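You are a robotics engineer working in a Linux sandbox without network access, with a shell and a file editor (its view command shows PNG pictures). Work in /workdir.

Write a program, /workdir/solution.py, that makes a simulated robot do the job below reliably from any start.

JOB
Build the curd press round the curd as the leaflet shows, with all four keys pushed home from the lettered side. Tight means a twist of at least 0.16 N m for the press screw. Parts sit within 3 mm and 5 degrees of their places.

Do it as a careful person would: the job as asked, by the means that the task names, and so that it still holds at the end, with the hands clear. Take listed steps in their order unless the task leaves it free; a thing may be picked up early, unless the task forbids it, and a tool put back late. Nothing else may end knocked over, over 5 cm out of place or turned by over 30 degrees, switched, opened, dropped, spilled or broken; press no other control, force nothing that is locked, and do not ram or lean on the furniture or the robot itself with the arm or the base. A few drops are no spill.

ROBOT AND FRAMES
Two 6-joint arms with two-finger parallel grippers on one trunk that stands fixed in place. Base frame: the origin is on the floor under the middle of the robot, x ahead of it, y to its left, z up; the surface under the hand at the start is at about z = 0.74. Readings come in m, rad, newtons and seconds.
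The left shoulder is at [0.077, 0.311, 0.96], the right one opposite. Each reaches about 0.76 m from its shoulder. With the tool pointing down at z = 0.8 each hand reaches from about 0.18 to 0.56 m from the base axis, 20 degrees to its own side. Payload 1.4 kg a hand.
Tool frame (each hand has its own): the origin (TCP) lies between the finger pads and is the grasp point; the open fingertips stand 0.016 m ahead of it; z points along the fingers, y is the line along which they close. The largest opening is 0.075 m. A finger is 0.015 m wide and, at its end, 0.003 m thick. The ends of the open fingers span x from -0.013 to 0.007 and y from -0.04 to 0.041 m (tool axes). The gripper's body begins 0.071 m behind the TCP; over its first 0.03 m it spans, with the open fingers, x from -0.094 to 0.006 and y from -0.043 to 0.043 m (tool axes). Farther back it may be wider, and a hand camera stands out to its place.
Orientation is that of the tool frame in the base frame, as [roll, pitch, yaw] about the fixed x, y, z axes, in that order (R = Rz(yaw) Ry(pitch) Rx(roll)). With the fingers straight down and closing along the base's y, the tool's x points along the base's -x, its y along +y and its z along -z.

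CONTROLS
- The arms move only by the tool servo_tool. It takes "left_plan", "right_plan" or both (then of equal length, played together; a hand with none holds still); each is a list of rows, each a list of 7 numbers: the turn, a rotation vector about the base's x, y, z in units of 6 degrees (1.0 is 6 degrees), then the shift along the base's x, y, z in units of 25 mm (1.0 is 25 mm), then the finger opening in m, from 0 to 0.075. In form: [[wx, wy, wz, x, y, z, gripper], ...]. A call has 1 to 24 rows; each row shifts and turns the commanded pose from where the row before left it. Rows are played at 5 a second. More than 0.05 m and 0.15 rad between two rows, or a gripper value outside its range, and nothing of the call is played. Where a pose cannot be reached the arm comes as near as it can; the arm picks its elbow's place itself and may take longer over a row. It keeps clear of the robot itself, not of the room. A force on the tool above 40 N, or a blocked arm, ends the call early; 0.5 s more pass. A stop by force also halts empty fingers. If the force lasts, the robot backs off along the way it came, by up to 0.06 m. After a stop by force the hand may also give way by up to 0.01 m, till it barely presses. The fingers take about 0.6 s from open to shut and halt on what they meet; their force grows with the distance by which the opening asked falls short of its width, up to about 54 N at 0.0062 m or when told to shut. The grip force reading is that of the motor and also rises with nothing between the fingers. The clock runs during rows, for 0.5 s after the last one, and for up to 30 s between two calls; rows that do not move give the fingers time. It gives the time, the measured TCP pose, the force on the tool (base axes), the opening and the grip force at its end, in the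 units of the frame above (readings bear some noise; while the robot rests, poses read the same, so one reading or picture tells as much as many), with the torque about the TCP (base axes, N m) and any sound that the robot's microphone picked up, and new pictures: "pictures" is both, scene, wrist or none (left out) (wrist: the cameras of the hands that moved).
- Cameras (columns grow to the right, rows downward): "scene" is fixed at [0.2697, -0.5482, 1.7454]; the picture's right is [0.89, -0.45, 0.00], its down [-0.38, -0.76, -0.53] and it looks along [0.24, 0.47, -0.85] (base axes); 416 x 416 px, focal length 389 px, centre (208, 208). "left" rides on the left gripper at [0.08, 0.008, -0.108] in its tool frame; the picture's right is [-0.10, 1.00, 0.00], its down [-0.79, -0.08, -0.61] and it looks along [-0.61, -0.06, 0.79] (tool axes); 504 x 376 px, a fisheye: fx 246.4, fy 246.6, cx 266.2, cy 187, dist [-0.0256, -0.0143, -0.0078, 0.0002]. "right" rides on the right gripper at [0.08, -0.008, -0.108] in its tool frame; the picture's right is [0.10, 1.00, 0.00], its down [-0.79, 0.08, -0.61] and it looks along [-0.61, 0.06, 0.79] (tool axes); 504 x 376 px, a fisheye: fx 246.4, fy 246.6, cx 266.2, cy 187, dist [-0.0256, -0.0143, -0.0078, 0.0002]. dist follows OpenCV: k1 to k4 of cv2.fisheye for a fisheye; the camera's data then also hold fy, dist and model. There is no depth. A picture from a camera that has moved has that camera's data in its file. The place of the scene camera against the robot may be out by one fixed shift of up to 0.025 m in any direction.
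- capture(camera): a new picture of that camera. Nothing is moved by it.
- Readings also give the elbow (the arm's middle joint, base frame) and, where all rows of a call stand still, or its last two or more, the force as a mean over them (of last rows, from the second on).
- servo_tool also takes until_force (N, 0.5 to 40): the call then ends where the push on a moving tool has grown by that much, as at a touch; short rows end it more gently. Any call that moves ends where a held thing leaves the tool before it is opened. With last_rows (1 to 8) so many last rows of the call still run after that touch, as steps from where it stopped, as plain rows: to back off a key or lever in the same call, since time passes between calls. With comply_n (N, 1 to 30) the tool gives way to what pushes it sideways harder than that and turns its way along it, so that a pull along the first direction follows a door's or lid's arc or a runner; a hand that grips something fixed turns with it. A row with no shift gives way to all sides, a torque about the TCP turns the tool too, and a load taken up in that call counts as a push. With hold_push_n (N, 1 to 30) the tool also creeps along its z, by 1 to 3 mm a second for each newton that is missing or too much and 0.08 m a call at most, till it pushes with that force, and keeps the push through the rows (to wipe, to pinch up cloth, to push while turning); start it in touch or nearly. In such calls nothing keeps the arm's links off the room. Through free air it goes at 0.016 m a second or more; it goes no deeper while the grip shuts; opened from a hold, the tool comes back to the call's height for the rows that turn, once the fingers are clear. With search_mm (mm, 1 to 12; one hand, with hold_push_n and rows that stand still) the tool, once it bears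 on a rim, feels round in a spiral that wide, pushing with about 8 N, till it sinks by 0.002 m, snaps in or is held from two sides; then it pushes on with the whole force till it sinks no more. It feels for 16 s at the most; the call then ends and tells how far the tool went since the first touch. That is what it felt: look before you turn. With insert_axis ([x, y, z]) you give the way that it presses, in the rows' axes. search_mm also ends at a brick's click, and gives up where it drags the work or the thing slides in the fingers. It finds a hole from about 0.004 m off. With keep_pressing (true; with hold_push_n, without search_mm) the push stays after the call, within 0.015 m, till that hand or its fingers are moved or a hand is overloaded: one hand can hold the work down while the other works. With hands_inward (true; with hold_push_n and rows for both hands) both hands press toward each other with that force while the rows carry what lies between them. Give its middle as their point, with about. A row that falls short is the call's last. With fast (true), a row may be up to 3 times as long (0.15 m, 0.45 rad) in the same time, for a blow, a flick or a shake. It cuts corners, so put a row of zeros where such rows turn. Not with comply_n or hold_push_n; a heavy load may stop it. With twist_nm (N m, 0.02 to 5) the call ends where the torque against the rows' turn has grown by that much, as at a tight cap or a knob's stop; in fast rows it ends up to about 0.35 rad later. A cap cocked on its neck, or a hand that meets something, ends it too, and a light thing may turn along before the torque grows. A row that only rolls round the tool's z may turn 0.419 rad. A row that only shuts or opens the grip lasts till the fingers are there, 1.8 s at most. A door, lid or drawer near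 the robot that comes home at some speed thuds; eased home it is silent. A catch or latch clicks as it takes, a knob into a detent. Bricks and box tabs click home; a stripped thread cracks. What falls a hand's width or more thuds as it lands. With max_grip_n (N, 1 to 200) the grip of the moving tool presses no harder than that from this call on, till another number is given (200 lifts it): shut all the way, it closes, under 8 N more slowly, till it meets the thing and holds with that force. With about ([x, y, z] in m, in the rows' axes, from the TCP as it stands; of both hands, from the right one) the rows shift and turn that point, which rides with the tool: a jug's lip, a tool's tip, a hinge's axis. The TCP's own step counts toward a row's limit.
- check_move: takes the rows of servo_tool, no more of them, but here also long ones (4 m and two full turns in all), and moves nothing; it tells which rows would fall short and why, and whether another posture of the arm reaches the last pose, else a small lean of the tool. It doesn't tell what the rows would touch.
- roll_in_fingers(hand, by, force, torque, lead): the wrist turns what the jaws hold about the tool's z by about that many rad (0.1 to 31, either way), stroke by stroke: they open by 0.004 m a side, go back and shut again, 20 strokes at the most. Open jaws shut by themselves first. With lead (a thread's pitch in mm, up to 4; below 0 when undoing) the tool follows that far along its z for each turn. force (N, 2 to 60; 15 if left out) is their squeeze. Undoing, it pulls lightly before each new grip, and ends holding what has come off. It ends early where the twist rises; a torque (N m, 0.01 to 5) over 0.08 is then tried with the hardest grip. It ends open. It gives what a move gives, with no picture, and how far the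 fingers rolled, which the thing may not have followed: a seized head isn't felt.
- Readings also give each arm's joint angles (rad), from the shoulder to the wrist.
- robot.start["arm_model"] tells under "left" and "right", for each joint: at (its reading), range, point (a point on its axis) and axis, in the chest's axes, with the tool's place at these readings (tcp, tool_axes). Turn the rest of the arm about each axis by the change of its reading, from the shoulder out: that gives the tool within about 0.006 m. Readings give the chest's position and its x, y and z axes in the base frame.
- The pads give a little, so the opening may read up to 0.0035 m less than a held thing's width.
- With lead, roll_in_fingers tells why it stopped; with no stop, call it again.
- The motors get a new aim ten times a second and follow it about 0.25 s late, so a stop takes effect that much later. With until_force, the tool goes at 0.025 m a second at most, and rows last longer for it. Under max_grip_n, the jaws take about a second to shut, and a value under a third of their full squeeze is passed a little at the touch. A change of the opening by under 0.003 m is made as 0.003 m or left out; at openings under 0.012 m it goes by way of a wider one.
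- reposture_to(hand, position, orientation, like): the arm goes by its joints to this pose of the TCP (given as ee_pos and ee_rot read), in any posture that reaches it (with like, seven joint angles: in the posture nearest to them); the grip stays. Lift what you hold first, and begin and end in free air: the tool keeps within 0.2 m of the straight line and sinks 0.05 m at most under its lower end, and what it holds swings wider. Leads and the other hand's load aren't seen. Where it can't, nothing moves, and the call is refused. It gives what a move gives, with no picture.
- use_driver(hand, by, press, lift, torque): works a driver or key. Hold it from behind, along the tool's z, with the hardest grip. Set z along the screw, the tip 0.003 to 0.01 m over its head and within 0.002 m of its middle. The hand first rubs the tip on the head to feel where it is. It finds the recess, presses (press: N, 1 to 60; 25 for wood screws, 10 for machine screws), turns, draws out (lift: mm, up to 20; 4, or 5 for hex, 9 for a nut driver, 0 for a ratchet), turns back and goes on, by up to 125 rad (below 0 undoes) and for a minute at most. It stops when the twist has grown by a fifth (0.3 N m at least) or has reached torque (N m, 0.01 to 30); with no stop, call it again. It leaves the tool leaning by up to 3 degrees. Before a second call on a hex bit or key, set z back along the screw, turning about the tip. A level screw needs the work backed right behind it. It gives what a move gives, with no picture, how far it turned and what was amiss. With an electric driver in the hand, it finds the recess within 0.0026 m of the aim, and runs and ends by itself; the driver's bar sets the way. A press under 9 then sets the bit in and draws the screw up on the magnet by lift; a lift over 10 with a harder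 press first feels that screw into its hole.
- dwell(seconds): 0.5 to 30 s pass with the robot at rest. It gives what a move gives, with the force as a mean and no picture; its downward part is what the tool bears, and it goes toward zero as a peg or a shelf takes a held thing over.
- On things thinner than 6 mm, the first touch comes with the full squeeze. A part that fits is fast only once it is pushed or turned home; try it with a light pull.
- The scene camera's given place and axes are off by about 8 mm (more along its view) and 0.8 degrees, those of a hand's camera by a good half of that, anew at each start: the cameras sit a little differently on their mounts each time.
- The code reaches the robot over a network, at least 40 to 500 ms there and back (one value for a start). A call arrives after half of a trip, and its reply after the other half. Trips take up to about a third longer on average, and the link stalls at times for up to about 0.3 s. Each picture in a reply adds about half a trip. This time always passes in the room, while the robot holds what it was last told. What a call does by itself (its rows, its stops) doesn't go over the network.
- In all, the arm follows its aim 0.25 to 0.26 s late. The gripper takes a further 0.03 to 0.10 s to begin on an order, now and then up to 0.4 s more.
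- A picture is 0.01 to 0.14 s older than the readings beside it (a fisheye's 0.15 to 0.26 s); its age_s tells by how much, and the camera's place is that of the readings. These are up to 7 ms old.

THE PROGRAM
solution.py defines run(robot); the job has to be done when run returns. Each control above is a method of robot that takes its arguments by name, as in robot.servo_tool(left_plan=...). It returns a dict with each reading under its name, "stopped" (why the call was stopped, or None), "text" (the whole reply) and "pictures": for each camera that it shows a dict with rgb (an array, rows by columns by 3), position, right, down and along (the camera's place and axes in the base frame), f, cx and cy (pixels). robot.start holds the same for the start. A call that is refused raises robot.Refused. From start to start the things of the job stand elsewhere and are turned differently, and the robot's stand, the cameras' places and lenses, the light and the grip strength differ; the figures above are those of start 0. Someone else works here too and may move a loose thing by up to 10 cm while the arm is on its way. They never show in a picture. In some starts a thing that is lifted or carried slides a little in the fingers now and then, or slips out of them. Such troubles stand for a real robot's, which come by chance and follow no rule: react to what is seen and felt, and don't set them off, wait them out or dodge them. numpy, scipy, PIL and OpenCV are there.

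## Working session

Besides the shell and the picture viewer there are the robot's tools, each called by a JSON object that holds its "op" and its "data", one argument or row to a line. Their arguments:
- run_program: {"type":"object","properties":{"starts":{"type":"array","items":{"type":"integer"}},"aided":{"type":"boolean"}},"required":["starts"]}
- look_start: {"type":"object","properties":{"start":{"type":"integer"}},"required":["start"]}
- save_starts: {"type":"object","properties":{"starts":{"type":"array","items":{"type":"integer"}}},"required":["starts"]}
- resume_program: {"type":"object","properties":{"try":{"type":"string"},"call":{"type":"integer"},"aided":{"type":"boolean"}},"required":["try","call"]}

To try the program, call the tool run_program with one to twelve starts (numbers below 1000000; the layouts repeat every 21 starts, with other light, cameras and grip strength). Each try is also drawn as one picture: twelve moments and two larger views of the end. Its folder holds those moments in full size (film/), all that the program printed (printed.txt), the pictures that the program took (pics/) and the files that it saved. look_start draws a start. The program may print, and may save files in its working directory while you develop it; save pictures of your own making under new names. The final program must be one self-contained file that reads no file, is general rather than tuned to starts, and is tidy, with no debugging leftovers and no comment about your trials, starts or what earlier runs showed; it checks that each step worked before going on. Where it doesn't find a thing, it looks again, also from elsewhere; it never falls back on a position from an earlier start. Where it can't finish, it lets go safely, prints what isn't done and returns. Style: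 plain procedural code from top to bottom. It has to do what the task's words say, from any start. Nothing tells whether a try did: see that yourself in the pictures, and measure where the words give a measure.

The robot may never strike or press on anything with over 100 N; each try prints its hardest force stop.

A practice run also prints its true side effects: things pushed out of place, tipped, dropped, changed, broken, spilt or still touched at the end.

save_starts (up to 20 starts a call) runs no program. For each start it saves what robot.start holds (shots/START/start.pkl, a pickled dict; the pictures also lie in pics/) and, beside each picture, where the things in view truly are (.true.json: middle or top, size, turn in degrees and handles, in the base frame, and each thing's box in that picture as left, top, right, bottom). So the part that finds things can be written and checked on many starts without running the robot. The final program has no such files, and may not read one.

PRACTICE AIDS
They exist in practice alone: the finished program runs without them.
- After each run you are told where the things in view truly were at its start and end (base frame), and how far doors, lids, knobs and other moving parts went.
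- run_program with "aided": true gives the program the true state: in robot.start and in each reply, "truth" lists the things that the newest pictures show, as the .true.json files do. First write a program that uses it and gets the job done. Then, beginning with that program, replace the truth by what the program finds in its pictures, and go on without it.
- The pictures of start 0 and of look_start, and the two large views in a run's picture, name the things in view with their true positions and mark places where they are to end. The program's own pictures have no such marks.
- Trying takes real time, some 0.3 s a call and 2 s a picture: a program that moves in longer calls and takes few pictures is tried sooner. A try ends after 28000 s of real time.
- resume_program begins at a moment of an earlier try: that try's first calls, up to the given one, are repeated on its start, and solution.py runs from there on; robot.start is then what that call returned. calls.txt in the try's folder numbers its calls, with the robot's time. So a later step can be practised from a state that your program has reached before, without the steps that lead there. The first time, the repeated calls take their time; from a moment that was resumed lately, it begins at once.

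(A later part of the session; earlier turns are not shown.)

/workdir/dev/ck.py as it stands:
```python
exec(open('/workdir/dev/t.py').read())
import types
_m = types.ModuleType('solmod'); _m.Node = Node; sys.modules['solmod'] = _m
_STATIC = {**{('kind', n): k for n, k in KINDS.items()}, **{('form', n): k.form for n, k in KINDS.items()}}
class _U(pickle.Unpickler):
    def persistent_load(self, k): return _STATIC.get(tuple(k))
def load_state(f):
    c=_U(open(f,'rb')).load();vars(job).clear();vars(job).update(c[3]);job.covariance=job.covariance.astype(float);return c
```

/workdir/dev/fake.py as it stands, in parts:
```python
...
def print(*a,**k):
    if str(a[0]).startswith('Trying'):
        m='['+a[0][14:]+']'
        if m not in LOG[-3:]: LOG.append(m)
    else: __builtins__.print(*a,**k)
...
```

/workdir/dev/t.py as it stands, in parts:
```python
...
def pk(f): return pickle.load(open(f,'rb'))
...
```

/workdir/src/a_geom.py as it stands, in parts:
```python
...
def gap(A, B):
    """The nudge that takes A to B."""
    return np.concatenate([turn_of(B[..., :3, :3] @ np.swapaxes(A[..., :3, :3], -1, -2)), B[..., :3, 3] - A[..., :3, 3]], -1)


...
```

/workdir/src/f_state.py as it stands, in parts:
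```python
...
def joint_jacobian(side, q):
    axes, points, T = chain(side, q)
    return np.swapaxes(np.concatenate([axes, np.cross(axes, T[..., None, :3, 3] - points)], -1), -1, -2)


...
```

```bash
cd /workdir && cat > dev/x11.py <<'E'
exec(open('/workdir/dev/ck.py').read())
np.set_printoptions(precision=2)
for s in (0,7,8):
    R=pk(f'/workdir/tmp/flex{s}.pkl');side=1 if s%2==0 else -1;R=[o for o in R if o['tag']=='free']
    q=np.array([o['q'] for o in R]);cmd=np.array([o['cmd'] for o in R]);e=np.array([o['qt']-o['q'] for o in R])*1e3
    tau=np.array([joint_jacobian(side,o['q']).T@np.r_[o['M'],o['F']] for o in R]);dq=np.diff(q,axis=0)
    print('start',s,'sd e',e.std(0),'sd tau',tau.std(0),'mean tau',tau.mean(0), 'ja-q',np.std([o['ja']-o['q'] for o in R],0)*1e3)
    lag=(cmd-q)*1e3
    print(' corr tau~lag',np.array([np.corrcoef(tau[:,j],lag[:,j])[0,1] for j in range(6)]),' tau~sign dq',np.array([np.corrcoef(tau[1:,j],np.sign(dq[:,j]))[0,1] for j in range(6)]))
    for j in range(6):
        A=np.column_stack([np.sign(dq[:,j]),np.ones(len(dq)),q[1:]-q.mean(0)]);c=np.linalg.lstsq(A,e[1:,j],rcond=None)[0]
        A2=np.column_stack([tau[1:,j],A[:,1:]]);c2=np.linalg.lstsq(A2,e[1:,j],rcond=None)[0]
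        c3=np.linalg.lstsq(A,lag[1:,j],rcond=None)[0];c4=np.linalg.lstsq(A,tau[1:,j],rcond=None)[0]
        print('  J',j+1,'e~sign dq %.2f rest %.2f'%(c[0],(e[1:,j]-A@c).std()),'| e~tau %.2f rest %.2f'%(c2[0],(e[1:,j]-A2@c2).std()),'| lag~sign %.2f mean %.1f rest %.2f'%(c3[0],c3[1],(lag[1:,j]-A@c3).std()),'| tau~sign %.2f rest %.2f'%(c4[0],(tau[1:,j]-A@c4).std()))
    C=np.array([joint_jacobian(side,o['q'])@(o['qt']-o['q']) for o in R])*1e3
    A=np.column_stack([np.sign(dq),np.ones(len(dq)),q[1:]-q.mean(0)]);c=np.linalg.lstsq(A,C[1:],rcond=None)[0]
    print(' cart sd',C.std(0),'rest',(C[1:]-A@c).std(0));print(c[:6])
    L=np.array([joint_jacobian(side,o['q'])@(o['cmd']-o['q']) for o in R])*1e3;c=np.linalg.lstsq(A,L[1:],rcond=None)[0];print(' lag cart sd',L.std(0),'rest',(L[1:]-A@c).std(0))
E
python3 dev/x11.py
```

```text
start 0 sd e [2.99 2.5  4.52 3.23 2.49 1.06] sd tau [0.27 0.96 1.73 1.43 0.09 0.09] mean tau [-0.06 -0.01 -0.18 -0.19  0.02  0.01] ja-q [0.53 1.37 2.39 1.78 0.98 0.87]
 corr tau~lag [-0.55 -0.23  0.14 -0.24 -0.11 -0.21]  tau~sign dq [-0.45  0.   -0.12 -0.08 -0.16 -0.15]
  J 1 e~sign dq -1.89 rest 0.92 | e~tau 2.05 rest 1.59 | lag~sign 2.62 mean -0.1 rest 1.73 | tau~sign -0.12 rest 0.23
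  J 2 e~sign dq -0.64 rest 1.07 | e~tau -0.63 rest 1.04 | lag~sign 4.67 mean -4.9 rest 5.34 | tau~sign -0.04 rest 0.91
  J 3 e~sign dq -0.03 rest 2.46 | e~tau -0.12 rest 2.46 | lag~sign 2.08 mean 10.5 rest 7.65 | tau~sign 0.05 rest 1.67
  J 4 e~sign dq -0.10 rest 1.59 | e~tau -0.17 rest 1.58 | lag~sign 3.04 mean -4.2 rest 4.67 | tau~sign -0.02 rest 1.39
  J 5 e~sign dq -0.68 rest 1.28 | e~tau 4.92 rest 1.32 | lag~sign 3.95 mean -4.8 rest 2.75 | tau~sign -0.01 rest 0.08
  J 6 e~sign dq -0.12 rest 0.72 | e~tau -0.01 rest 0.73 | lag~sign 2.54 mean 0.9 rest 2.07 | tau~sign -0.01 rest 0.08
 cart sd [2.56 1.56 2.48 0.88 1.05 0.61] rest [1.3  1.23 0.88 0.34 0.32 0.53]
[[ 0.16  0.01  2.1   0.7   0.86  0.05]
 [-0.37  0.03 -0.03  0.01  0.12  0.11]
 [-0.2   0.29  0.08  0.12  0.13 -0.01]
 [-0.14 -0.04  0.58  0.14  0.11  0.02]
 [-0.81 -0.09 -0.04 -0.01 -0.14  0.21]
 [ 0.27  0.09  0.14  0.12  0.1  -0.03]]
 lag cart sd [6.65 6.72 4.35 1.24 1.61 3.24] rest [2.86 3.12 2.09 0.72 0.68 1.49]
start 7 sd e [2.54 1.75 2.74 2.64 1.86 1.09] sd tau [0.31 1.13 1.99 1.72 0.11 0.07] mean tau [ 0.05  0.19  0.23  0.16 -0.02 -0.  ] ja-q [0.6  1.37 2.28 1.73 0.94 0.93]
 corr tau~lag [-0.2   0.06 -0.02 -0.08 -0.17 -0.02]  tau~sign dq [-0.38  0.24 -0.08 -0.06 -0.28 -0.25]
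  J 1 e~sign dq -1.88 rest 1.40 | e~tau 2.80 rest 1.93 | lag~sign 1.57 mean -1.1 rest 1.84 | tau~sign -0.13 rest 0.28
  J 2 e~sign dq -1.10 rest 1.34 | e~tau -0.71 rest 1.37 | lag~sign 5.44 mean -0.7 rest 5.35 | tau~sign 0.36 rest 1.03
  J 3 e~sign dq 0.99 rest 2.24 | e~tau 0.40 rest 2.24 | lag~sign 1.25 mean 1.1 rest 6.40 | tau~sign 0.36 rest 1.87
  J 4 e~sign dq 0.30 rest 2.28 | e~tau -0.74 rest 1.95 | lag~sign 2.41 mean -1.2 rest 4.29 | tau~sign -0.27 rest 1.61
  J 5 e~sign dq -0.90 rest 1.45 | e~tau -0.25 rest 1.62 | lag~sign 3.36 mean -2.6 rest 2.54 | tau~sign -0.03 rest 0.11
  J 6 e~sign dq -0.42 rest 0.91 | e~tau 6.72 rest 0.86 | lag~sign 2.39 mean 0.3 rest 2.09 | tau~sign -0.01 rest 0.07
 cart sd [1.81 1.81 2.68 0.84 0.9  0.41] rest [1.25 1.24 1.18 0.34 0.43 0.28]
[[ 0.12 -0.13 -1.6   0.63 -0.62  0.01]
 [ 0.78 -0.99 -0.18  0.21 -0.03  0.34]
 [ 0.14 -0.68  0.93 -0.15  0.29 -0.08]
 [-0.56 -0.26  0.38 -0.14  0.18 -0.14]
 [ 0.87  0.3   0.29 -0.05  0.07  0.09]
 [-0.19  0.33  0.52 -0.06 -0.05 -0.02]]
 lag cart sd [6.64 6.88 4.22 1.5  1.25 3.45] rest [3.37 3.65 2.23 0.7  0.85 1.78]
start 8 sd e [2.43 3.4  6.45 4.36 1.79 1.07] sd tau [0.2  1.07 1.82 1.63 0.08 0.22] mean tau [ 0.   -0.12 -0.33 -0.34 -0.   -0.04] ja-q [0.63 1.42 2.87 2.01 0.79 1.  ]
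 corr tau~lag [-0.15  0.   -0.24  0.12 -0.43 -0.23]  tau~sign dq [-0.13 -0.04 -0.14 -0.12 -0.43 -0.08]
  J 1 e~sign dq -1.74 rest 1.03 | e~tau 1.60 rest 1.79 | lag~sign 1.83 mean 1.5 rest 1.40 | tau~sign -0.01 rest 0.18
  J 2 e~sign dq -1.01 rest 2.86 | e~tau -0.15 rest 2.97 | lag~sign 4.27 mean -1.5 rest 4.77 | tau~sign -0.13 rest 1.05
  J 3 e~sign dq -0.16 rest 5.51 | e~tau -0.17 rest 5.50 | lag~sign 2.37 mean 1.4 rest 7.01 | tau~sign -0.16 rest 1.78
  J 4 e~sign dq 0.54 rest 3.68 | e~tau -0.13 rest 3.70 | lag~sign 1.44 mean -0.5 rest 4.85 | tau~sign -0.02 rest 1.58
  J 5 e~sign dq -0.83 rest 1.07 | e~tau 4.71 rest 1.17 | lag~sign 5.18 mean 2.1 rest 2.14 | tau~sign -0.04 rest 0.06
  J 6 e~sign dq -0.27 rest 0.84 | e~tau -0.07 rest 0.86 | lag~sign 2.25 mean 2.7 rest 1.98 | tau~sign -0.01 rest 0.21
 cart sd [1.67 1.67 2.11 0.8  0.85 0.4 ] rest [1.06 1.42 1.14 0.36 0.35 0.35]
[[ 0.12 -0.03  1.56  0.64  0.64  0.09]
 [-0.11 -0.36  0.33  0.02  0.08  0.12]
 [ 0.33  0.04 -0.17 -0.02 -0.    0.03]
 [ 0.18  0.09 -0.18 -0.07 -0.15  0.04]
 [-0.64  0.51 -0.09  0.02 -0.09 -0.01]
 [ 0.01  0.25  0.22  0.11  0.13 -0.06]]
 lag cart sd [7.04 5.45 4.2  1.13 1.58 3.02] rest [2.8  3.4  1.97 0.7  0.6  1.38]
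```

```bash
cd /workdir && cat > dev/x12.py <<'E'
exec(open('/workdir/dev/ck.py').read())
np.set_printoptions(precision=1)
for s in (0,7):
    R=pk(f'/workdir/tmp/flex{s}.pkl');side=1 if s%2==0 else -1;R=[o for o in R if o['tag']!='free'];z=R[0];J=joint_jacobian(side,z['q'])
    print('start',s)
    for o in R[1:]:
        tau=J.T@np.r_[o['M'],o['F']]
        print(o['tag'],'%5.2f'%o['f'],'dq',(o['q']-z['q'])*1e3,'dx',(J@(o['q']-z['q']))[3:]*1e3,'tau',np.round(tau*10).astype(int),('cam %s'%(gap(z['tool'],o['tool'])*1e3)) if 'tool' in o else '')
E
python3 dev/x12.py | sed 's/  */ /g; s/\[ /[/g' | head -80
```

```text
start 0
x 0.33 dq [-0.5 0.9 -2.2 1.9 1.8 -0.4] dx [0.4 0.4 0.1] tau [3 -1 4 5 1 -1] 
x 0.67 dq [-1.5 -0.1 -0.2 -0.7 3.1 -1.6] dx [1. 0.9 0.1] tau [8 11 16 11 -3 0] 
x 1.00 dq [-2.1 1.1 -3. 1.6 5.4 -0.2] dx [1.5 1.3 0.2] tau [6 11 19 14 0 -1] cam [0. 0.4 0.3 0. -0. -0. ]
x 0.67 dq [-1.2 -1.5 1.7 -2.8 4.7 -1.4] dx [1.2 0.9 0.3] tau [4 -10 -12 -6 -2 1] 
x 0.33 dq [-0.9 -2.7 4.4 -5. 2.9 -1.1] dx [0.8 0.6 0.2] tau [5 -2 -9 -7 0 0] 
x 0.00 dq [0.2 -2.4 2.4 -2.6 -1.8 -1.9] dx [0. -0.4 0.6] tau [-1 -12 -19 -14 0 0] 
x -0.33 dq [3.6 -0.5 1. -1.2 -2. -0.4] dx [-1.3 -1.7 -0. ] tau [-5 3 6 4 2 -1] 
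x -0.67 dq [5.7 -4.5 8.7 -4.2 -3.5 -1.2] dx [-2.9 -2.1 0. ] tau [-5 0 6 6 2 -1] 
x -1.00 dq [6.6 -5. 8.8 -3.8 -3.3 -0.3] dx [-3.2 -2.4 0.2] tau [0 -10 -14 -9 2 0] cam [-1.5 -3.3 0.8 -0. -0. -0. ]
x -0.67 dq [5.6 -6.3 11.4 -7.3 -3.3 0.4] dx [-2.7 -2.2 0.2] tau [-4 -1 -1 0 3 -1] 
x -0.33 dq [2.3 -4. 7.2 -5.3 -3.4 0.2] dx [-1.3 -1.2 0.2] tau [0 11 16 9 1 -1] 
x 0.00 dq [2.2 -2.6 3.4 -2.7 0.7 0. ] dx [-0.6 -0.8 0.4] tau [5 -8 -13 -8 -1 0] 
x 0.33 dq [-0.3 -3.2 4.3 -4.3 3.1 -0.6] dx [0.6 0.4 0.5] tau [0 -1 2 2 1 1] 
y 0.33 dq [-0.5 -2. 2. -0.4 2.1 -0.5] dx [0.2 0.6 0.4] tau [-2 8 9 5 1 -1] 
y 0.67 dq [2.4 -3.5 8.1 -4. 5.2 0.4] dx [-1. 0.3 -0.4] tau [2 16 34 25 -5 -2] 
y 1.00 dq [-1.5 -4.2 7.4 -4. 4. -1.6] dx [0.4 1.6 0.1] tau [8 -15 -19 -11 -1 2] cam [-2.5 -4.5 1.4 -0. 0. -0. ]
y 0.67 dq [-1. -1.9 3. -0.9 3.8 -1. ] dx [0.4 1.2 0.1] tau [5 0 0 -1 -2 0] 
y 0.33 dq [-0.7 0.8 -1.6 2.4 1.4 -0.5] dx [0.2 0.6 -0. ] tau [2 4 9 6 -2 0] 
y 0.00 dq [2.8 -0.8 1.6 -1.7 0.5 0.7] dx [-0.8 -1.1 -0. ] tau [0 15 24 18 1 -1] 
y -0.33 dq [3.4 -1.8 1. -1.9 -1.9 1.1] dx [-0.9 -1.9 0.7] tau [0 -9 -13 -9 2 0] 
y -0.67 dq [6. -0. -1. -0.2 -3.3 1.9] dx [-2. -3.1 0.3] tau [-4 17 35 28 1 -3] 
y -1.00 dq [6.3 -1.8 1. -2.6 -3.5 2. ] dx [-1.9 -3.4 0.7] tau [-6 9 19 13 2 -2] cam [-1.2 -1.1 1.8 0. 0. -0. ]
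y -0.67 dq [5.4 -2.6 3.4 -4.2 -3.8 1.1] dx [-1.8 -2.9 0.5] tau [-2 7 14 10 3 -1] 
y -0.33 dq [4.3 -1.9 2.7 -3.6 -2.2 0.1] dx [-1.3 -2.2 0.3] tau [-3 -4 -4 -1 2 -1] 
y 0.00 dq [1. -0.5 -0.7 1.2 0.3 1. ] dx [-0.3 -0.4 0.4] tau [-4 -9 -13 -9 1 0] 
y 0.33 dq [-0.2 -2.1 4.4 -3.6 2.5 -0.3] dx [0.2 0.5 -0.1] tau [-1 3 8 5 -1 0] 
z 0.33 dq [2.5 -4. 9.6 -9.4 1.4 0.2] dx [-0.7 -0.8 -0.4] tau [4 -8 -5 -2 -1 1] 
z 0.67 dq [1.7 -0.2 4.4 -4.3 -0.1 -0.2] dx [-0.8 -0.5 -1. ] tau [4 -22 -11 -1 -3 0] 
z 1.00 dq [1.5 1.1 3.5 -3.7 -0.4 -0.4] dx [-0.8 -0.4 -1.4] tau [1 -39 -29 -8 0 0] cam [-1.3 -1.9 1.9 0. -0. 0. ]
z 0.67 dq [3.8 1.1 2.6 -2.2 1.5 -0.1] dx [-1.4 -1. -1.2] tau [-2 -12 7 13 1 -1] 
z 0.33 dq [-0.3 2.5 -2. 2.4 -1. -0. ] dx [-0.3 0.2 -0.7] tau [1 4 27 25 1 -2] 
z 0.00 dq [2.2 -1.2 0.7 -0.4 0.4 0.2] dx [-0.6 -0.9 0.4] tau [1 -2 -1 1 0 0] 
z -0.33 dq [1.4 -2.5 0.9 -1.2 1.3 1.1] dx [0. -0.7 1. ] tau [1 3 -3 -5 0 1] 
z -0.67 dq [1.3 -2.6 -0.5 0.3 1.3 1. ] dx [0.1 -0.7 1.4] tau [4 31 27 10 -1 -1] 
z -1.00 dq [0.6 0. -8.5 6.9 -1.7 -0.5] dx [0.4 -1. 2.1] tau [0 33 16 0 2 -1] cam [1. 2.4 1.9 0.1 -0.1 0. ]
z -0.67 dq [0.4 -2.1 -2.3 1.9 -1.4 -0.7] dx [0.2 -0.7 1.6] tau [0 29 24 10 2 -1] 
z -0.33 dq [2. -2.2 -0.5 -0.1 0.9 -0.2] dx [-0.1 -1. 1.2] tau [-2 2 -6 -6 1 1] 
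z 0.00 dq [1.6 -2.5 3.8 -3.7 -0.9 1.4] dx [-0.5 -0.9 0.3] tau [-2 -5 -5 -2 1 0] 
z 0.33 dq [2.6 -3.3 8.2 -7.7 1.1 0.3] dx [-0.8 -0.8 -0.4] tau [-1 -7 6 8 1 -1] 
rz 0.33 dq [1.4 3. -7.1 5. -0.2 0.5] dx [-0.1 -0.9 0.3] tau [0 0 0 -1 -2 -1] 
rz 0.67 dq [0.2 4.6 -9.8 8.1 -0.6 1.4] dx [0.1 -0.4 0.2] tau [2 10 13 7 0 -2] 
rz 1.00 dq [-0.2 0.6 -2.2 3.3 2.3 2.8] dx [0.1 0.4 0.2] tau [5 -2 -6 -5 -1 -1] cam [1.1 1.8 1.9 0.1 -0.1 0. ]
rz 0.67 dq [0.4 -1.3 2.1 -0.7 0.4 1.3] dx [-0.3 -0. 0.1] tau [0 -5 -8 -4 1 -1] 
rz 0.33 dq [1.2 0.6 -2.4 1.8 0.3 1.1] dx [-0.2 -0.6 0.3] tau [1 1 -1 -1 -1 -1] 
rz 0.00 dq [1.6 0.8 -2.8 2. 0.4 1.6] dx [-0.3 -0.8 0.3] tau [-2 -1 -1 -1 1 0] 
rz -0.33 dq [1.7 -0.2 -0.8 0. 0.2 -0.4] dx [-0.3 -0.8 0.3] tau [-1 -1 0 1 1 1] 
rz -0.67 dq [3.1 -0.7 -0.2 -0. 0.1 -0.9] dx [-0.8 -1.3 0.4] tau [3 -1 -3 -2 -1 2] 
rz -1.00 dq [3.2 -1.1 0.5 -0.4 0.1 -0.8] dx [-0.9 -1.3 0.4] tau [2 2 1 0 -1 3] cam [-0.2 -0.3 2.2 0. -0. 0. ]
rz -0.67 dq [2.7 -0.6 0.5 -0.8 -0. -1.4] dx [-0.7 -1.1 0.2] tau [-2 -2 0 1 1 2] 
rz -0.33 dq [2.2 -1. 0.8 -0.7 0.4 0.2] dx [-0.6 -0.9 0.3] tau [3 -1 -3 -2 -1 2] 
rz 0.00 dq [2.1 0.1 -1.1 1. 0.6 2.1] dx [-0.6 -0.9 0.2] tau [-2 -6 -5 -2 1 0] 
rz 0.33 dq [0.7 -0.2 -0.5 0.8 0.7 2.6] dx [-0.2 -0.3 0.2] tau [1 -2 0 1 0 0] 
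start 7
x 0.33 dq [-1.1 1.4 -3.8 2.5 0.2 0.9] dx [0.6 -0.2 0.3] tau [4 0 -4 -4 -1 0] 
x 0.67 dq [-0.9 1.6 -3.9 1.8 3.1 0.1] dx [1. -0.4 0.2] tau [3 -5 -7 -5 1 0] 
x 1.00 dq [-1.9 2.3 -4.5 1.6 2.9 -0.9] dx [1.4 -0.7 -0. ] tau [10 -2 -4 -3 -4 1] cam [-2. 1.1 0. 0. 0. 0. ]
x 0.67 dq [-0. -3.2 3.5 -4.7 4.2 1.8] dx [0.9 0. 0.7] tau [2 -19 -42 -35 -1 1] 
x 0.33 dq [1.3 1.4 -5.5 3.5 2.4 1.2] dx [0.2 0.6 0.7] tau [8 -14 -31 -28 -2 2] 
x 0.00 dq [1.1 0.5 -1.7 1.2 -0.2 -0.8] dx [-0.3 0.5 0.2] tau [1 7 7 4 -1 0] 
x -0.33 dq [4.4 -2.4 4.7 -2.6 -2.3 -1.6] dx [-2. 1.6 -0. ] tau [-1 7 14 11 1 0] 
x -0.67 dq [5.3 2. -4.3 3.6 -4.6 -0.7] dx [-2.3 2.5 0.1] tau [3 -17 -28 -22 -2 1] 
x -1.00 dq [6. -0.3 -0.4 4. -4.8 0.1] dx [-3.2 2.2 0.2] tau [-7 -11 -13 -9 2 -1] cam [-0.6 -0.9 -0.2 0. 0. 0. ]
x -0.67 dq [4.8 -2.8 5.9 -3.7 -4.2 -0.2] dx [-2.4 2. -0.1] tau [-2 -5 -10 -9 2 -1] 
x -0.33 dq [3.9 -2.9 5.7 -4.1 -1.8 -0.2] dx [-1.7 1.5 -0. ] tau [4 -10 -14 -9 2 1] 
x 0.00 dq [0.9 0.7 -1.4 0.6 -0.2 -1.1] dx [-0.2 0.4 0. ] tau [3 3 7 5 0 0] 
x 0.33 dq [-0.3 -2.6 5.5 -5.6 2.4 -0.4] dx [0.5 -0.3 -0.1] tau [-1 13 17 11 2 0] 
y 0.33 dq [3.4 -1.7 3. -4.5 -1.2 1.3] dx [-1. 1.8 0.1] tau [0 -3 -5 -4 0 0] 
y 0.67 dq [5.2 1.3 -3.2 0.5 -2.7 1.1] dx [-1.7 2.7 0.2] tau [-5 12 17 12 2 -1] 
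y 1.00 dq [5.9 -0.5 -1.8 -1.1 -2.3 1.7] dx [-1.7 3.1 0.7] tau [-3 -6 -17 -18 3 1] cam [-1.2 -0.9 0.1 -0. 0. 0. ]
y 0.67 dq [5.4 -1.8 2.9 -4.4 -2.4 1.3] dx [-1.8 2.7 0.2] tau [-3 -2 -1 1 3 0] 
y 0.33 dq [3.5 -0.1 0.3 -1.5 -1.9 -0.5] dx [-1.2 1.7 -0. ] tau [-4 -13 -14 -7 2 0] 
y 0.00 dq [2.1 2.5 -3.3 2.1 1.9 0.2] dx [-0.5 0.6 -0.4] tau [-2 28 43 31 2 -1] 
y -0.33 dq [-0.2 1.7 -3.8 3.3 1.8 -0.2] dx [0.3 -0.3 0.1] tau [7 -8 -10 -6 -1 1] 
y -0.67 dq [-0.7 -0.3 -0.3 1. 2.8 -0.7] dx [0.5 -0.7 0.2] tau [7 -17 -27 -21 -1 1] 
y -1.00 dq [-0.8 -0. 0. 2.8 4.5 -0.6] dx [0.3 -1.3 -0. ] tau [17 -5 -12 -10 -4 2] cam [-2.1 -0.9 0.1 -0. 0. -0. ]
y -0.67 dq [-0. 3.3 -6.9 8.3 4.3 0.1] dx [0.1 -0.9 0.1] tau [1 -13 -23 -20 0 0] 
y -0.33 dq [0. 5.8 -10.2 9.7 2. -0.8] dx [0. -0.5 -0.3] tau [4 12 18 14 -1 0] 
y 0.00 dq [1.3 3.9 -8.5 6.5 -0.4 -0.6] dx [-0.3 0.7 0.2] tau [3 -8 -17 -15 0 0] 
y 0.33 dq [3.3 3.8 -7.9 5.7 -2. 1.3] dx [-1.2 1.7 0.1] tau [-2 -4 -6 -3 2 0] 
```

```bash
cd /workdir; wc -l src/*.py; ls dev runs
```

```text
   181 src/a_geom.py
   109 src/b_shapes.py
    64 src/c_parts.py
   223 src/d_vision.py
    25 src/e_hand.py
   212 src/f_state.py
   289 src/g_find.py
   129 src/h_room.py
   208 src/i_grasp.py
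   208 src/j_move.py
   208 src/k_skills.py
    93 src/l_screw.py
   120 src/m_job.py
  2069 total
dev:
calib0.pkl
calib0.py
calib1.py
calib2.py
calib3.py
cam.py
cfg.json
ck.py
close0.py
colours.py
det.py
exp1.py
exp2.py
exp3.py
exp4.py
exp5.py
fake.py
fingers.py
hook.py
kin.py
lib0.py
m_base.py
m_parts.py
mk.sh
mounts.pkl
sheet.py
show.py
study.py
t.py
truth.py
x1.py
x10.py
x11.py
x12.py
x2.py
x3.py
x4.py
x5.py
x6.py
x7.py
x8.py
x9.py

runs:
002_start1
003_start0
004_start0
005_start0
006_start1
006_start10
006_start13
006_start3
006_start5
006_start6
007_start0
007_start1
007_start2
007_start3
008_start0
008_start1
008_start2
008_start3
008_start4
008_start5
008_start6
008_start7
008_start8
008_start9
009_start10
009_start11
009_start12
009_start13
009_start14
009_start15
009_start16
009_start17
009_start18
009_start19
010_start0
010_start1
010_start2
010_start4
011_start0
011_start4
012_start0
012_start1
012_start2
013_start0
013_start1
013_start2
014_start0
014_start1
014_start2
014_start3
014_start4
014_start5
014_start6
014_start7
015_start0
015_start3
015_start7
015_start8
```

```bash
cd /workdir; cat src/a_geom.py src/b_shapes.py src/c_parts.py
```

```text
"""Builds the curd press of the leaflet round the curd.

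Every part is found by fitting its edges in the pictures of the hand cameras. One Kalman filter holds
the poses of the parts and the errors of the arms, so that each part is put in its place relative to
what it has to fit into. Poses are 4 x 4 matrices, in m and rad.
"""
import itertools
from types import SimpleNamespace

import cv2
import numpy as np
from scipy.optimize import linprog
from scipy.spatial.transform import Rotation

cv2.setNumThreads(1)

MM = 0.001
DEG = np.pi / 180
TABLE = 0.74
TRAY = 0.75
HANDS = ("left", "right")
SIDE = {"left": 1, "right": -1}
BOTH = (-1, 1)
X, Y, Z = np.eye(3)
DOWN = np.diag([-1.0, 1.0, -1.0])

job = SimpleNamespace()


class Trouble(Exception):
    """A step that did not work."""


# ---------------------------------------------------------------- poses (one, or arrays of them)

def round_axis(axis, angle):
    R = np.zeros(np.shape(angle) + (3, 3))
    i, j = (axis + 1) % 3, (axis + 2) % 3
    R[..., axis, axis] = 1
    R[..., i, i] = R[..., j, j] = np.cos(angle)
    R[..., j, i] = np.sin(angle)
    R[..., i, j] = -R[..., j, i]
    return R


def rx(angle):
    return round_axis(0, angle)


def ry(angle):
    return round_axis(1, angle)


def rz(angle):
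    return round_axis(2, angle)


def turn(vector):
    return Rotation.from_rotvec(vector).as_matrix()


def turn_of(R):
    return Rotation.from_matrix(R).as_rotvec()


def frame(p=(0, 0, 0), R=np.eye(3)):
    T = np.zeros(np.broadcast_shapes(np.shape(p)[:-1], np.shape(R)[:-2]) + (4, 4))
    T[..., :3, :3], T[..., :3, 3], T[..., 3, 3] = R, p, 1
    return T


def inv(T):
    R = np.swapaxes(T[..., :3, :3], -1, -2)
    return frame(-(R @ T[..., :3, 3:])[..., 0], R)


def carry(T, points):
    points = np.asarray(points, float)
    return points @ np.swapaxes(T[..., :3, :3], -1, -2) + (T[..., :3, 3] if points.ndim == 1 else T[..., None, :3, 3])


def shifted(T, by):
    return frame(T[..., :3, 3] + by, T[..., :3, :3])


def nudged(T, six):
    """T turned about its own origin by the first three of six and shifted by the rest, in the outer axes."""
    return frame(T[..., :3, 3] + six[..., 3:], turn(six[..., :3]) @ T[..., :3, :3])


def gap(A, B):
    """The nudge that takes A to B."""
    return np.concatenate([turn_of(B[..., :3, :3] @ np.swapaxes(A[..., :3, :3], -1, -2)), B[..., :3, 3] - A[..., :3, 3]], -1)


def between(A, B, count):
    return nudged(A, np.linspace(0, 1, count)[:, None] * gap(A, B))


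def pivot(point, vector):
    """The motion that turns by a rotation vector about a point."""
    return frame(point, turn(vector)) @ frame(-np.asarray(point, float))


def yaw_of(T):
    return np.arctan2(T[1, 0], T[0, 0])


def wrap(angle, period=2 * np.pi):
    return (angle + period / 2) % period - period / 2


def norm(v):
    return np.linalg.norm(v, axis=-1)


def unit(v):
    return v / (norm(v)[..., None] + 1e-12)


def aim(yaw, lean=0.0, roll=0.0):
    """Tool orientation, from degrees: fingers down, leaning by lean toward the direction yaw, then rolled."""
    return rz(yaw * DEG) @ ry(-lean * DEG) @ rz(roll * DEG) @ DOWN


# ---------------------------------------------------------------- the arms' kinematics

JOINT_LOW = np.array([-2.58, -1.53, 0.24, -1.536, 0.035, -2.059])
JOINT_HIGH = np.array([3.01, 2.05, 3.05, 1.536, 3.107, 2.059])
JOINT_STIFFNESS = np.array([80, 80, 80, 10, 10, 10])
JOINT_STICKING = np.array([3, 6.5, 1.2, 1.5, 4, 3.3]) * 1e-3
UPPER_ARM = np.array([0, 0, 0.264])
FOREARM = np.array([0.245, 0, 0.06])
WRIST = 0.074
WRIST_TO_TCP = np.array([0.044, 0, 0.1663])


def chain(side, q):
    """The joints' axes and points on them, and the tool's pose, all from the shoulder."""
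    R = rz(-side * q[..., 0])
    p = 0.02 * R[..., 0]
    axes, points = [-side * R[..., 2]], [0 * p]
    for angle, link in ((q[..., 1], UPPER_ARM), (q[..., 2] - np.pi / 2, FOREARM), (q[..., 3] - np.pi / 2, -WRIST * Z)):
        axes.append(R[..., 1])
        points.append(p)
        R = R @ ry(angle)
        p = p + R @ link
    axes.append(side * R[..., 0])
    R = R @ rx(side * (q[..., 4] - np.pi / 2))
    axes.append(side * R[..., 2])
    R = R @ rz(side * q[..., 5]) @ DOWN
    return np.stack(axes, -2), np.stack(points + [p, p], -2), frame(p + R @ WRIST_TO_TCP, R)


def joints_for(side, T):
    """Joint angles for a tool pose given from the shoulder; NaN where the arm is too short."""
    w = T[..., :3, 3] - T[..., :3, :3] @ WRIST_TO_TCP
    heading = np.arctan2(w[..., 1], w[..., 0])
    M = rz(-heading) @ T[..., :3, :3] @ DOWN
    pitch = np.arctan2(M[..., 0, 2], M[..., 2, 2])
    x, z = np.hypot(w[..., 0], w[..., 1]) - 0.02 + WRIST * np.sin(pitch), w[..., 2] + WRIST * np.cos(pitch)
    a, b = norm(UPPER_ARM), norm(FOREARM)
    cosine = (x * x + z * z - a * a - b * b) / (2 * a * b)
    bend = np.arccos(np.where(np.abs(cosine) < 1, cosine, np.nan))
    lift = np.arctan2(x, z) - np.arctan2(b * np.sin(bend), a + b * cosine)
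    elbow = bend + np.arctan2(FOREARM[2], FOREARM[0])
    return np.stack([-side * heading, lift, elbow, pitch - lift - elbow + np.pi,
                     np.pi / 2 - side * np.arcsin(np.clip(M[..., 1, 2], -1, 1)), side * np.arctan2(M[..., 1, 0], M[..., 1, 1])], -1)


def leeway(q):
    """How far the nearest joint is from its limit, or the arm from being stretched; below 0 out of reach."""
    free = np.minimum(np.minimum(q - JOINT_LOW, JOINT_HIGH - q).min(-1), 0.5 * (q[..., 2] - 0.4))
    return np.nan_to_num(np.minimum(free, 1.25 - np.abs(q[..., 4] - np.pi / 2)), nan=-1.0)


def nominal_mount(side):
    along = unit(np.array([-0.61, -0.061 * side, 0.79]))
    right = np.array([-0.1 * side, 1, 0])
    right = unit(right - along * (right @ along))
    return frame([0.08, 0.008 * side, -0.108], np.column_stack([right, np.cross(along, right), along]))


# ---------------------------------------------------------------- shapes of the parts (sizes in mm)

def block(length, width, bottom, top, x=0.0, y=0.0):
    return np.array([[x - length / 2, y - width / 2, bottom], [x + length / 2, y + width / 2, top]]) * MM


def merged_boxes(full, grid):
    """Few boxes that together cover the filled cells of a grid."""
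    left, boxes = full.copy(), []
    while left.any():
        low = np.argwhere(left)[0]
        high = low + 1
        for axis in range(3):
            while high[axis] < full.shape[axis]:
                high[axis] += 1
                if not full[tuple(map(slice, low, high))].all():
                    high[axis] -= 1
                    break
        left[tuple(map(slice, low, high))] = False
        boxes.append([[grid[a][low[a]] for a in range(3)], [grid[a][high[a]] for a in range(3)]])
    return np.array(boxes)


def shape(blocks, holes=(), rounds=(), lines=(), skip=(), step=2.0, fillet=0.0):
    """Edge points and solid boxes of a part made of blocks less holes, plus upright cylinders.

    rounds are (x, y, radius, bottom, top); one with bottom == top is only a circle. lines are further
    edges, and no edges are kept inside the blocks of skip. A single block may have its edges rounded by fillet.
    """
    points, tangents, weights, boxes = [], [], [], []

    def add_line(a, b, weight):
        n = max(1, round(norm(b - a) / (step * MM)))
        points.extend(a + (b - a) * (np.arange(n)[:, None] + 0.5) / n)
        tangents.extend([(b - a) / n] * n)
        weights.extend([weight] * n)

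    if len(blocks):
        grid = [np.unique(np.round([b[:, a] for b in (*blocks, *holes)], 6)) for a in range(3)]
        middles = np.stack(np.meshgrid(*[(g[1:] + g[:-1]) / 2 for g in grid], indexing="ij"), -1)
        full = inside(middles, blocks) & ~inside(middles, holes)
        boxes = list(merged_boxes(full, grid))
        for axis in range(3):
            order = [axis, (axis + 1) % 3, (axis + 2) % 3]
            cells = np.pad(full.transpose(order), ((0, 0), (1, 1), (1, 1))).astype(int)
            around = cells[:, 1:, 1:] + cells[:, :-1, 1:] + cells[:, 1:, :-1] + cells[:, :-1, :-1]
            for count, weight in ((1, 1.0), (3, 0.3)):
                change = np.diff(np.pad(around == count, ((1, 1), (0, 0), (0, 0))).astype(int), axis=0)
                starts, ends = (np.argwhere(change.transpose(1, 2, 0) == c) for c in (1, -1))
                for (j, k, first), (_, _, last) in zip(starts, ends):
                    a, b = np.zeros((2, 3))
                    a[order] = grid[axis][first], grid[order[1]][j], grid[order[2]][k]
                    b[order] = grid[axis][last], grid[order[1]][j], grid[order[2]][k]
                    add_line(a, b, weight)
    for a, b in lines:
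        add_line(np.array(a) * MM, np.array(b) * MM, 1.0)
    tubes = []
    for x, y, radius, bottom, top in rounds:
        n = max(16, round(2 * np.pi * radius / step))
        ring = np.column_stack([np.cos(np.arange(n) * 2 * np.pi / n), np.sin(np.arange(n) * 2 * np.pi / n), np.zeros(n)])
        for z, weight in {bottom: 0.5, top: 1.0}.items():
            points.extend((ring * radius + [x, y, z]) * MM)
            tangents.extend(np.cross(Z, ring) * radius * MM * 2 * np.pi / n)
            weights.extend([weight] * n)
        if top > bottom:
            tubes.append(np.array([x, y, radius, bottom, top]) * MM)
            boxes += [block(2 * radius * np.cos(a), 2 * radius * np.sin(a), bottom, top, x, y) for a in np.array([15, 45, 75]) * DEG]
    points, boxes = np.array(points), np.array(boxes)
    keep = ~inside(points, skip)
    return SimpleNamespace(points=points[keep], tangents=np.array(tangents)[keep], weights=np.array(weights)[keep],
                           boxes=boxes, tubes=tubes, low=boxes[:, 0].min(0), high=boxes[:, 1].max(0),
                           skin=skin_of(boxes, 2.5 * step * MM), fillet=fillet * MM)


def corners_of(boxes):
    return np.array([list(itertools.product(*box.T)) for box in boxes])


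def middle_of(form):
    return (form.low + form.high) / 2


def laden(form, loads):
    """A shape together with others that stand square on it."""
    parts = [(form, np.eye(4))] + loads
    return SimpleNamespace(**{
        **vars(form), "points": np.vstack([carry(T, part.points) for part, T in parts]),
        "tangents": np.vstack([part.tangents @ T[:3, :3].T for part, T in parts]), "weights": np.concatenate([part.weights for part, _ in parts]),
        "boxes": np.sort(np.concatenate([carry(T, part.boxes) for part, T in parts]), 1)})


def skin_of(boxes, step):
    """Points spread over the outer faces of boxes."""
    points = []
    for (low, high), axis, end in itertools.product(boxes, range(3), range(2)):
        ticks = [a + (b - a) * (np.arange(n) + 0.5) / n for a, b, n in zip(low, high, np.ceil((high - low) / step).astype(int))]
        ticks[axis] = [high[axis] + 0.05 * MM if end else low[axis] - 0.05 * MM]
        points.extend(itertools.product(*ticks))
    points = np.array(points)
    return points[~inside(points, boxes)]


def inside(points, boxes):
    result = np.zeros(points.shape[:-1], bool)
    for low, high in boxes:
        result |= ((points >= low - 1e-7) & (points <= high + 1e-7)).all(-1)
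    return result
def key_shape(shank):
    """A key along y, from the shoulder of its head; the tip is tapered."""
    taper = [((4 * a, shank - 5, 4 * b), (2.2 * a, shank, 2.2 * b)) for a in BOTH for b in BOTH]
    return shape([block(16, 22, -8, 8, y=-11), block(8, shank - 5, -4, 4, y=(shank - 5) / 2), block(4.4, 5, -2.2, 2.2, y=shank - 2.5)],
                 lines=taper, skip=[block(9, 4.9, -5, 5, y=shank - 5 + 2.45)])


def square(size, z):
    return [((a * size / 2, b * size / 2, z), (-b * size / 2, a * size / 2, z)) for a in BOTH for b in BOTH]


BASE = shape([block(270, 130, -40, 0)],
             [block(26.6, 26.6, -32, 1, x=100 * s) for s in BOTH] + [block(140.6, 14.4, -12, 1, y=37.4 * s) for s in BOTH]
             + [block(89, 62, -3, 1)] + [block(9, 110, -23.2, -14.2, x=100 * s, y=-20) for s in BOTH], step=4)
PLATE = shape([block(88, 57, 0, 11)], [block(3, 70, 8, 12, x=12.1 * (i - 2.5)) for i in range(6)])
PLATE.weights[(np.abs(PLATE.points[:, :2]) < np.array([43, 28]) * MM).all(1)] *= 0.3
CURD = shape([block(84, 54, 0, 40)], skip=[block(9, 9, z - 4.5, z + 4.5, 42 * a, 27 * b) for a in BOTH for b in BOTH for z in (0, 40)], fillet=4)
SIDE_BOARD = shape([block(140, 14, 0, 74)], [block(10.8, 10, -1, 75, x=50 * s, y=7) for s in BOTH])
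END_BOARD = shape([block(10, 70, 0, 62)])
FOLLOWER = shape([block(88, 59, 0, 10)], rounds=[(0, 0, 16, 10, 31), (0, 0, 9.3, 31, 31)])
PAD = shape([], rounds=[(0, 0, 9, 0, 19)])
UPRIGHT = shape([block(26, 26, 0, 132.5), block(18, 18, 132.5, 174), block(12, 12, 174, 178)],
                [block(9, 40, z - 4.5, z + 4.5) for z in (13, 159.5)], skip=[block(20, 20, 173.9, 177.9)])
LONG_KEY = key_shape(88)
SHORT_KEY = key_shape(42)
BEAM = shape([block(250, 40, 0, 22)], [block(19, 19, -1, 23, x=100 * s) for s in BOTH], [(0, 0, 7.9, 22, 22)], square(22, 22), step=3)
SCREW = shape([block(55.5, 13, 46, 64)], rounds=[(0, 0, 7, 0, 38), (0, 0, 11.5, 38, 46)])
HOLDER = shape([], rounds=[(0, 0, 14, 0, 20), (0, 0, 7.8, 20, 20)])
TRAYS = {"left": shape([block(276.6, 291.3, -10, 0)], step=5), "right": shape([block(283, 288.6, -10, 0)], step=5)}
CLEATS = {"left": [block(26, 32, 0, 12, x, y) for x in (56.3, 111.3) for y in (65, -90.5)],
          "right": [block(6, 22, 0, 4, x, y) for x, y in ((-32, 114.6), (-32, 64.6), (-76, 14.6), (-76, -35.4))]}

FLAT = np.eye(3)
ON_SIDE = rx(90 * DEG)
ALONG_X = rz(-90 * DEG)


def kind(form, colour, *rests):
    """rests: the ways a part may lie, each as its orientation, the heights of its outlines in mm and its period in degrees."""
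    return SimpleNamespace(form=form, colour=colour, rests=rests)


KINDS = {
    "left tray": kind(TRAYS["left"], "pale", (rz(-30 * DEG), [5], 60)),
    "right tray": kind(TRAYS["right"], "pale", (rz(-30 * DEG), [5], 60)),
    "base": kind(BASE, "oak", (FLAT, [40], 180)),
    "beam": kind(BEAM, "walnut", (FLAT, [21], 180)),
    "long key": kind(LONG_KEY, "red", (FLAT, [11], 360)),
    "short key": kind(SHORT_KEY, "blue", (FLAT, [11], 360)),
    "curd": kind(CURD, "white", (FLAT, [39], 180)),
    "plate": kind(PLATE, "walnut", (FLAT, [7.9], 180)),
    "side board": kind(SIDE_BOARD, "oak", (FLAT, [73], 360)),
    "end board": kind(END_BOARD, "walnut", (FLAT, [61], 180)),
    "upright": kind(UPRIGHT, "oak", (ON_SIDE @ rz(90 * DEG), [21], 360)),
    "follower": kind(FOLLOWER, "oak", (FLAT, [9, 30], 180)),
    "holder": kind(HOLDER, "oak", (FLAT, [19], 1)),
    "screw": kind(SCREW, "black", (ON_SIDE, [11], 360), (FLAT, [62], 180)),
    "pad": kind(PAD, "brass", (FLAT, [18], 1), (ON_SIDE, [9], 180))}

# The racks and rests of the trays: what each is made for, where (mm) and how turned.
RACKS = {
    "left": [(name, (x, y, 0), R) for name, y, R in (("side board", 65, ALONG_X), ("end board", -90.5, FLAT)) for x in (56.3, 111.3)],
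    "right": [("long key", (-108, y, 8), ALONG_X) for y in (114.6, 64.6)] + [("short key", (-108, y, 8), ALONG_X) for y in (14.6, -35.4)]
    + [("upright", (x, 124.4, 13), ON_SIDE @ rz(90 * DEG)) for x in (0, 52)] + [("holder", (-87.4, -98.8, 0), FLAT)]}
```

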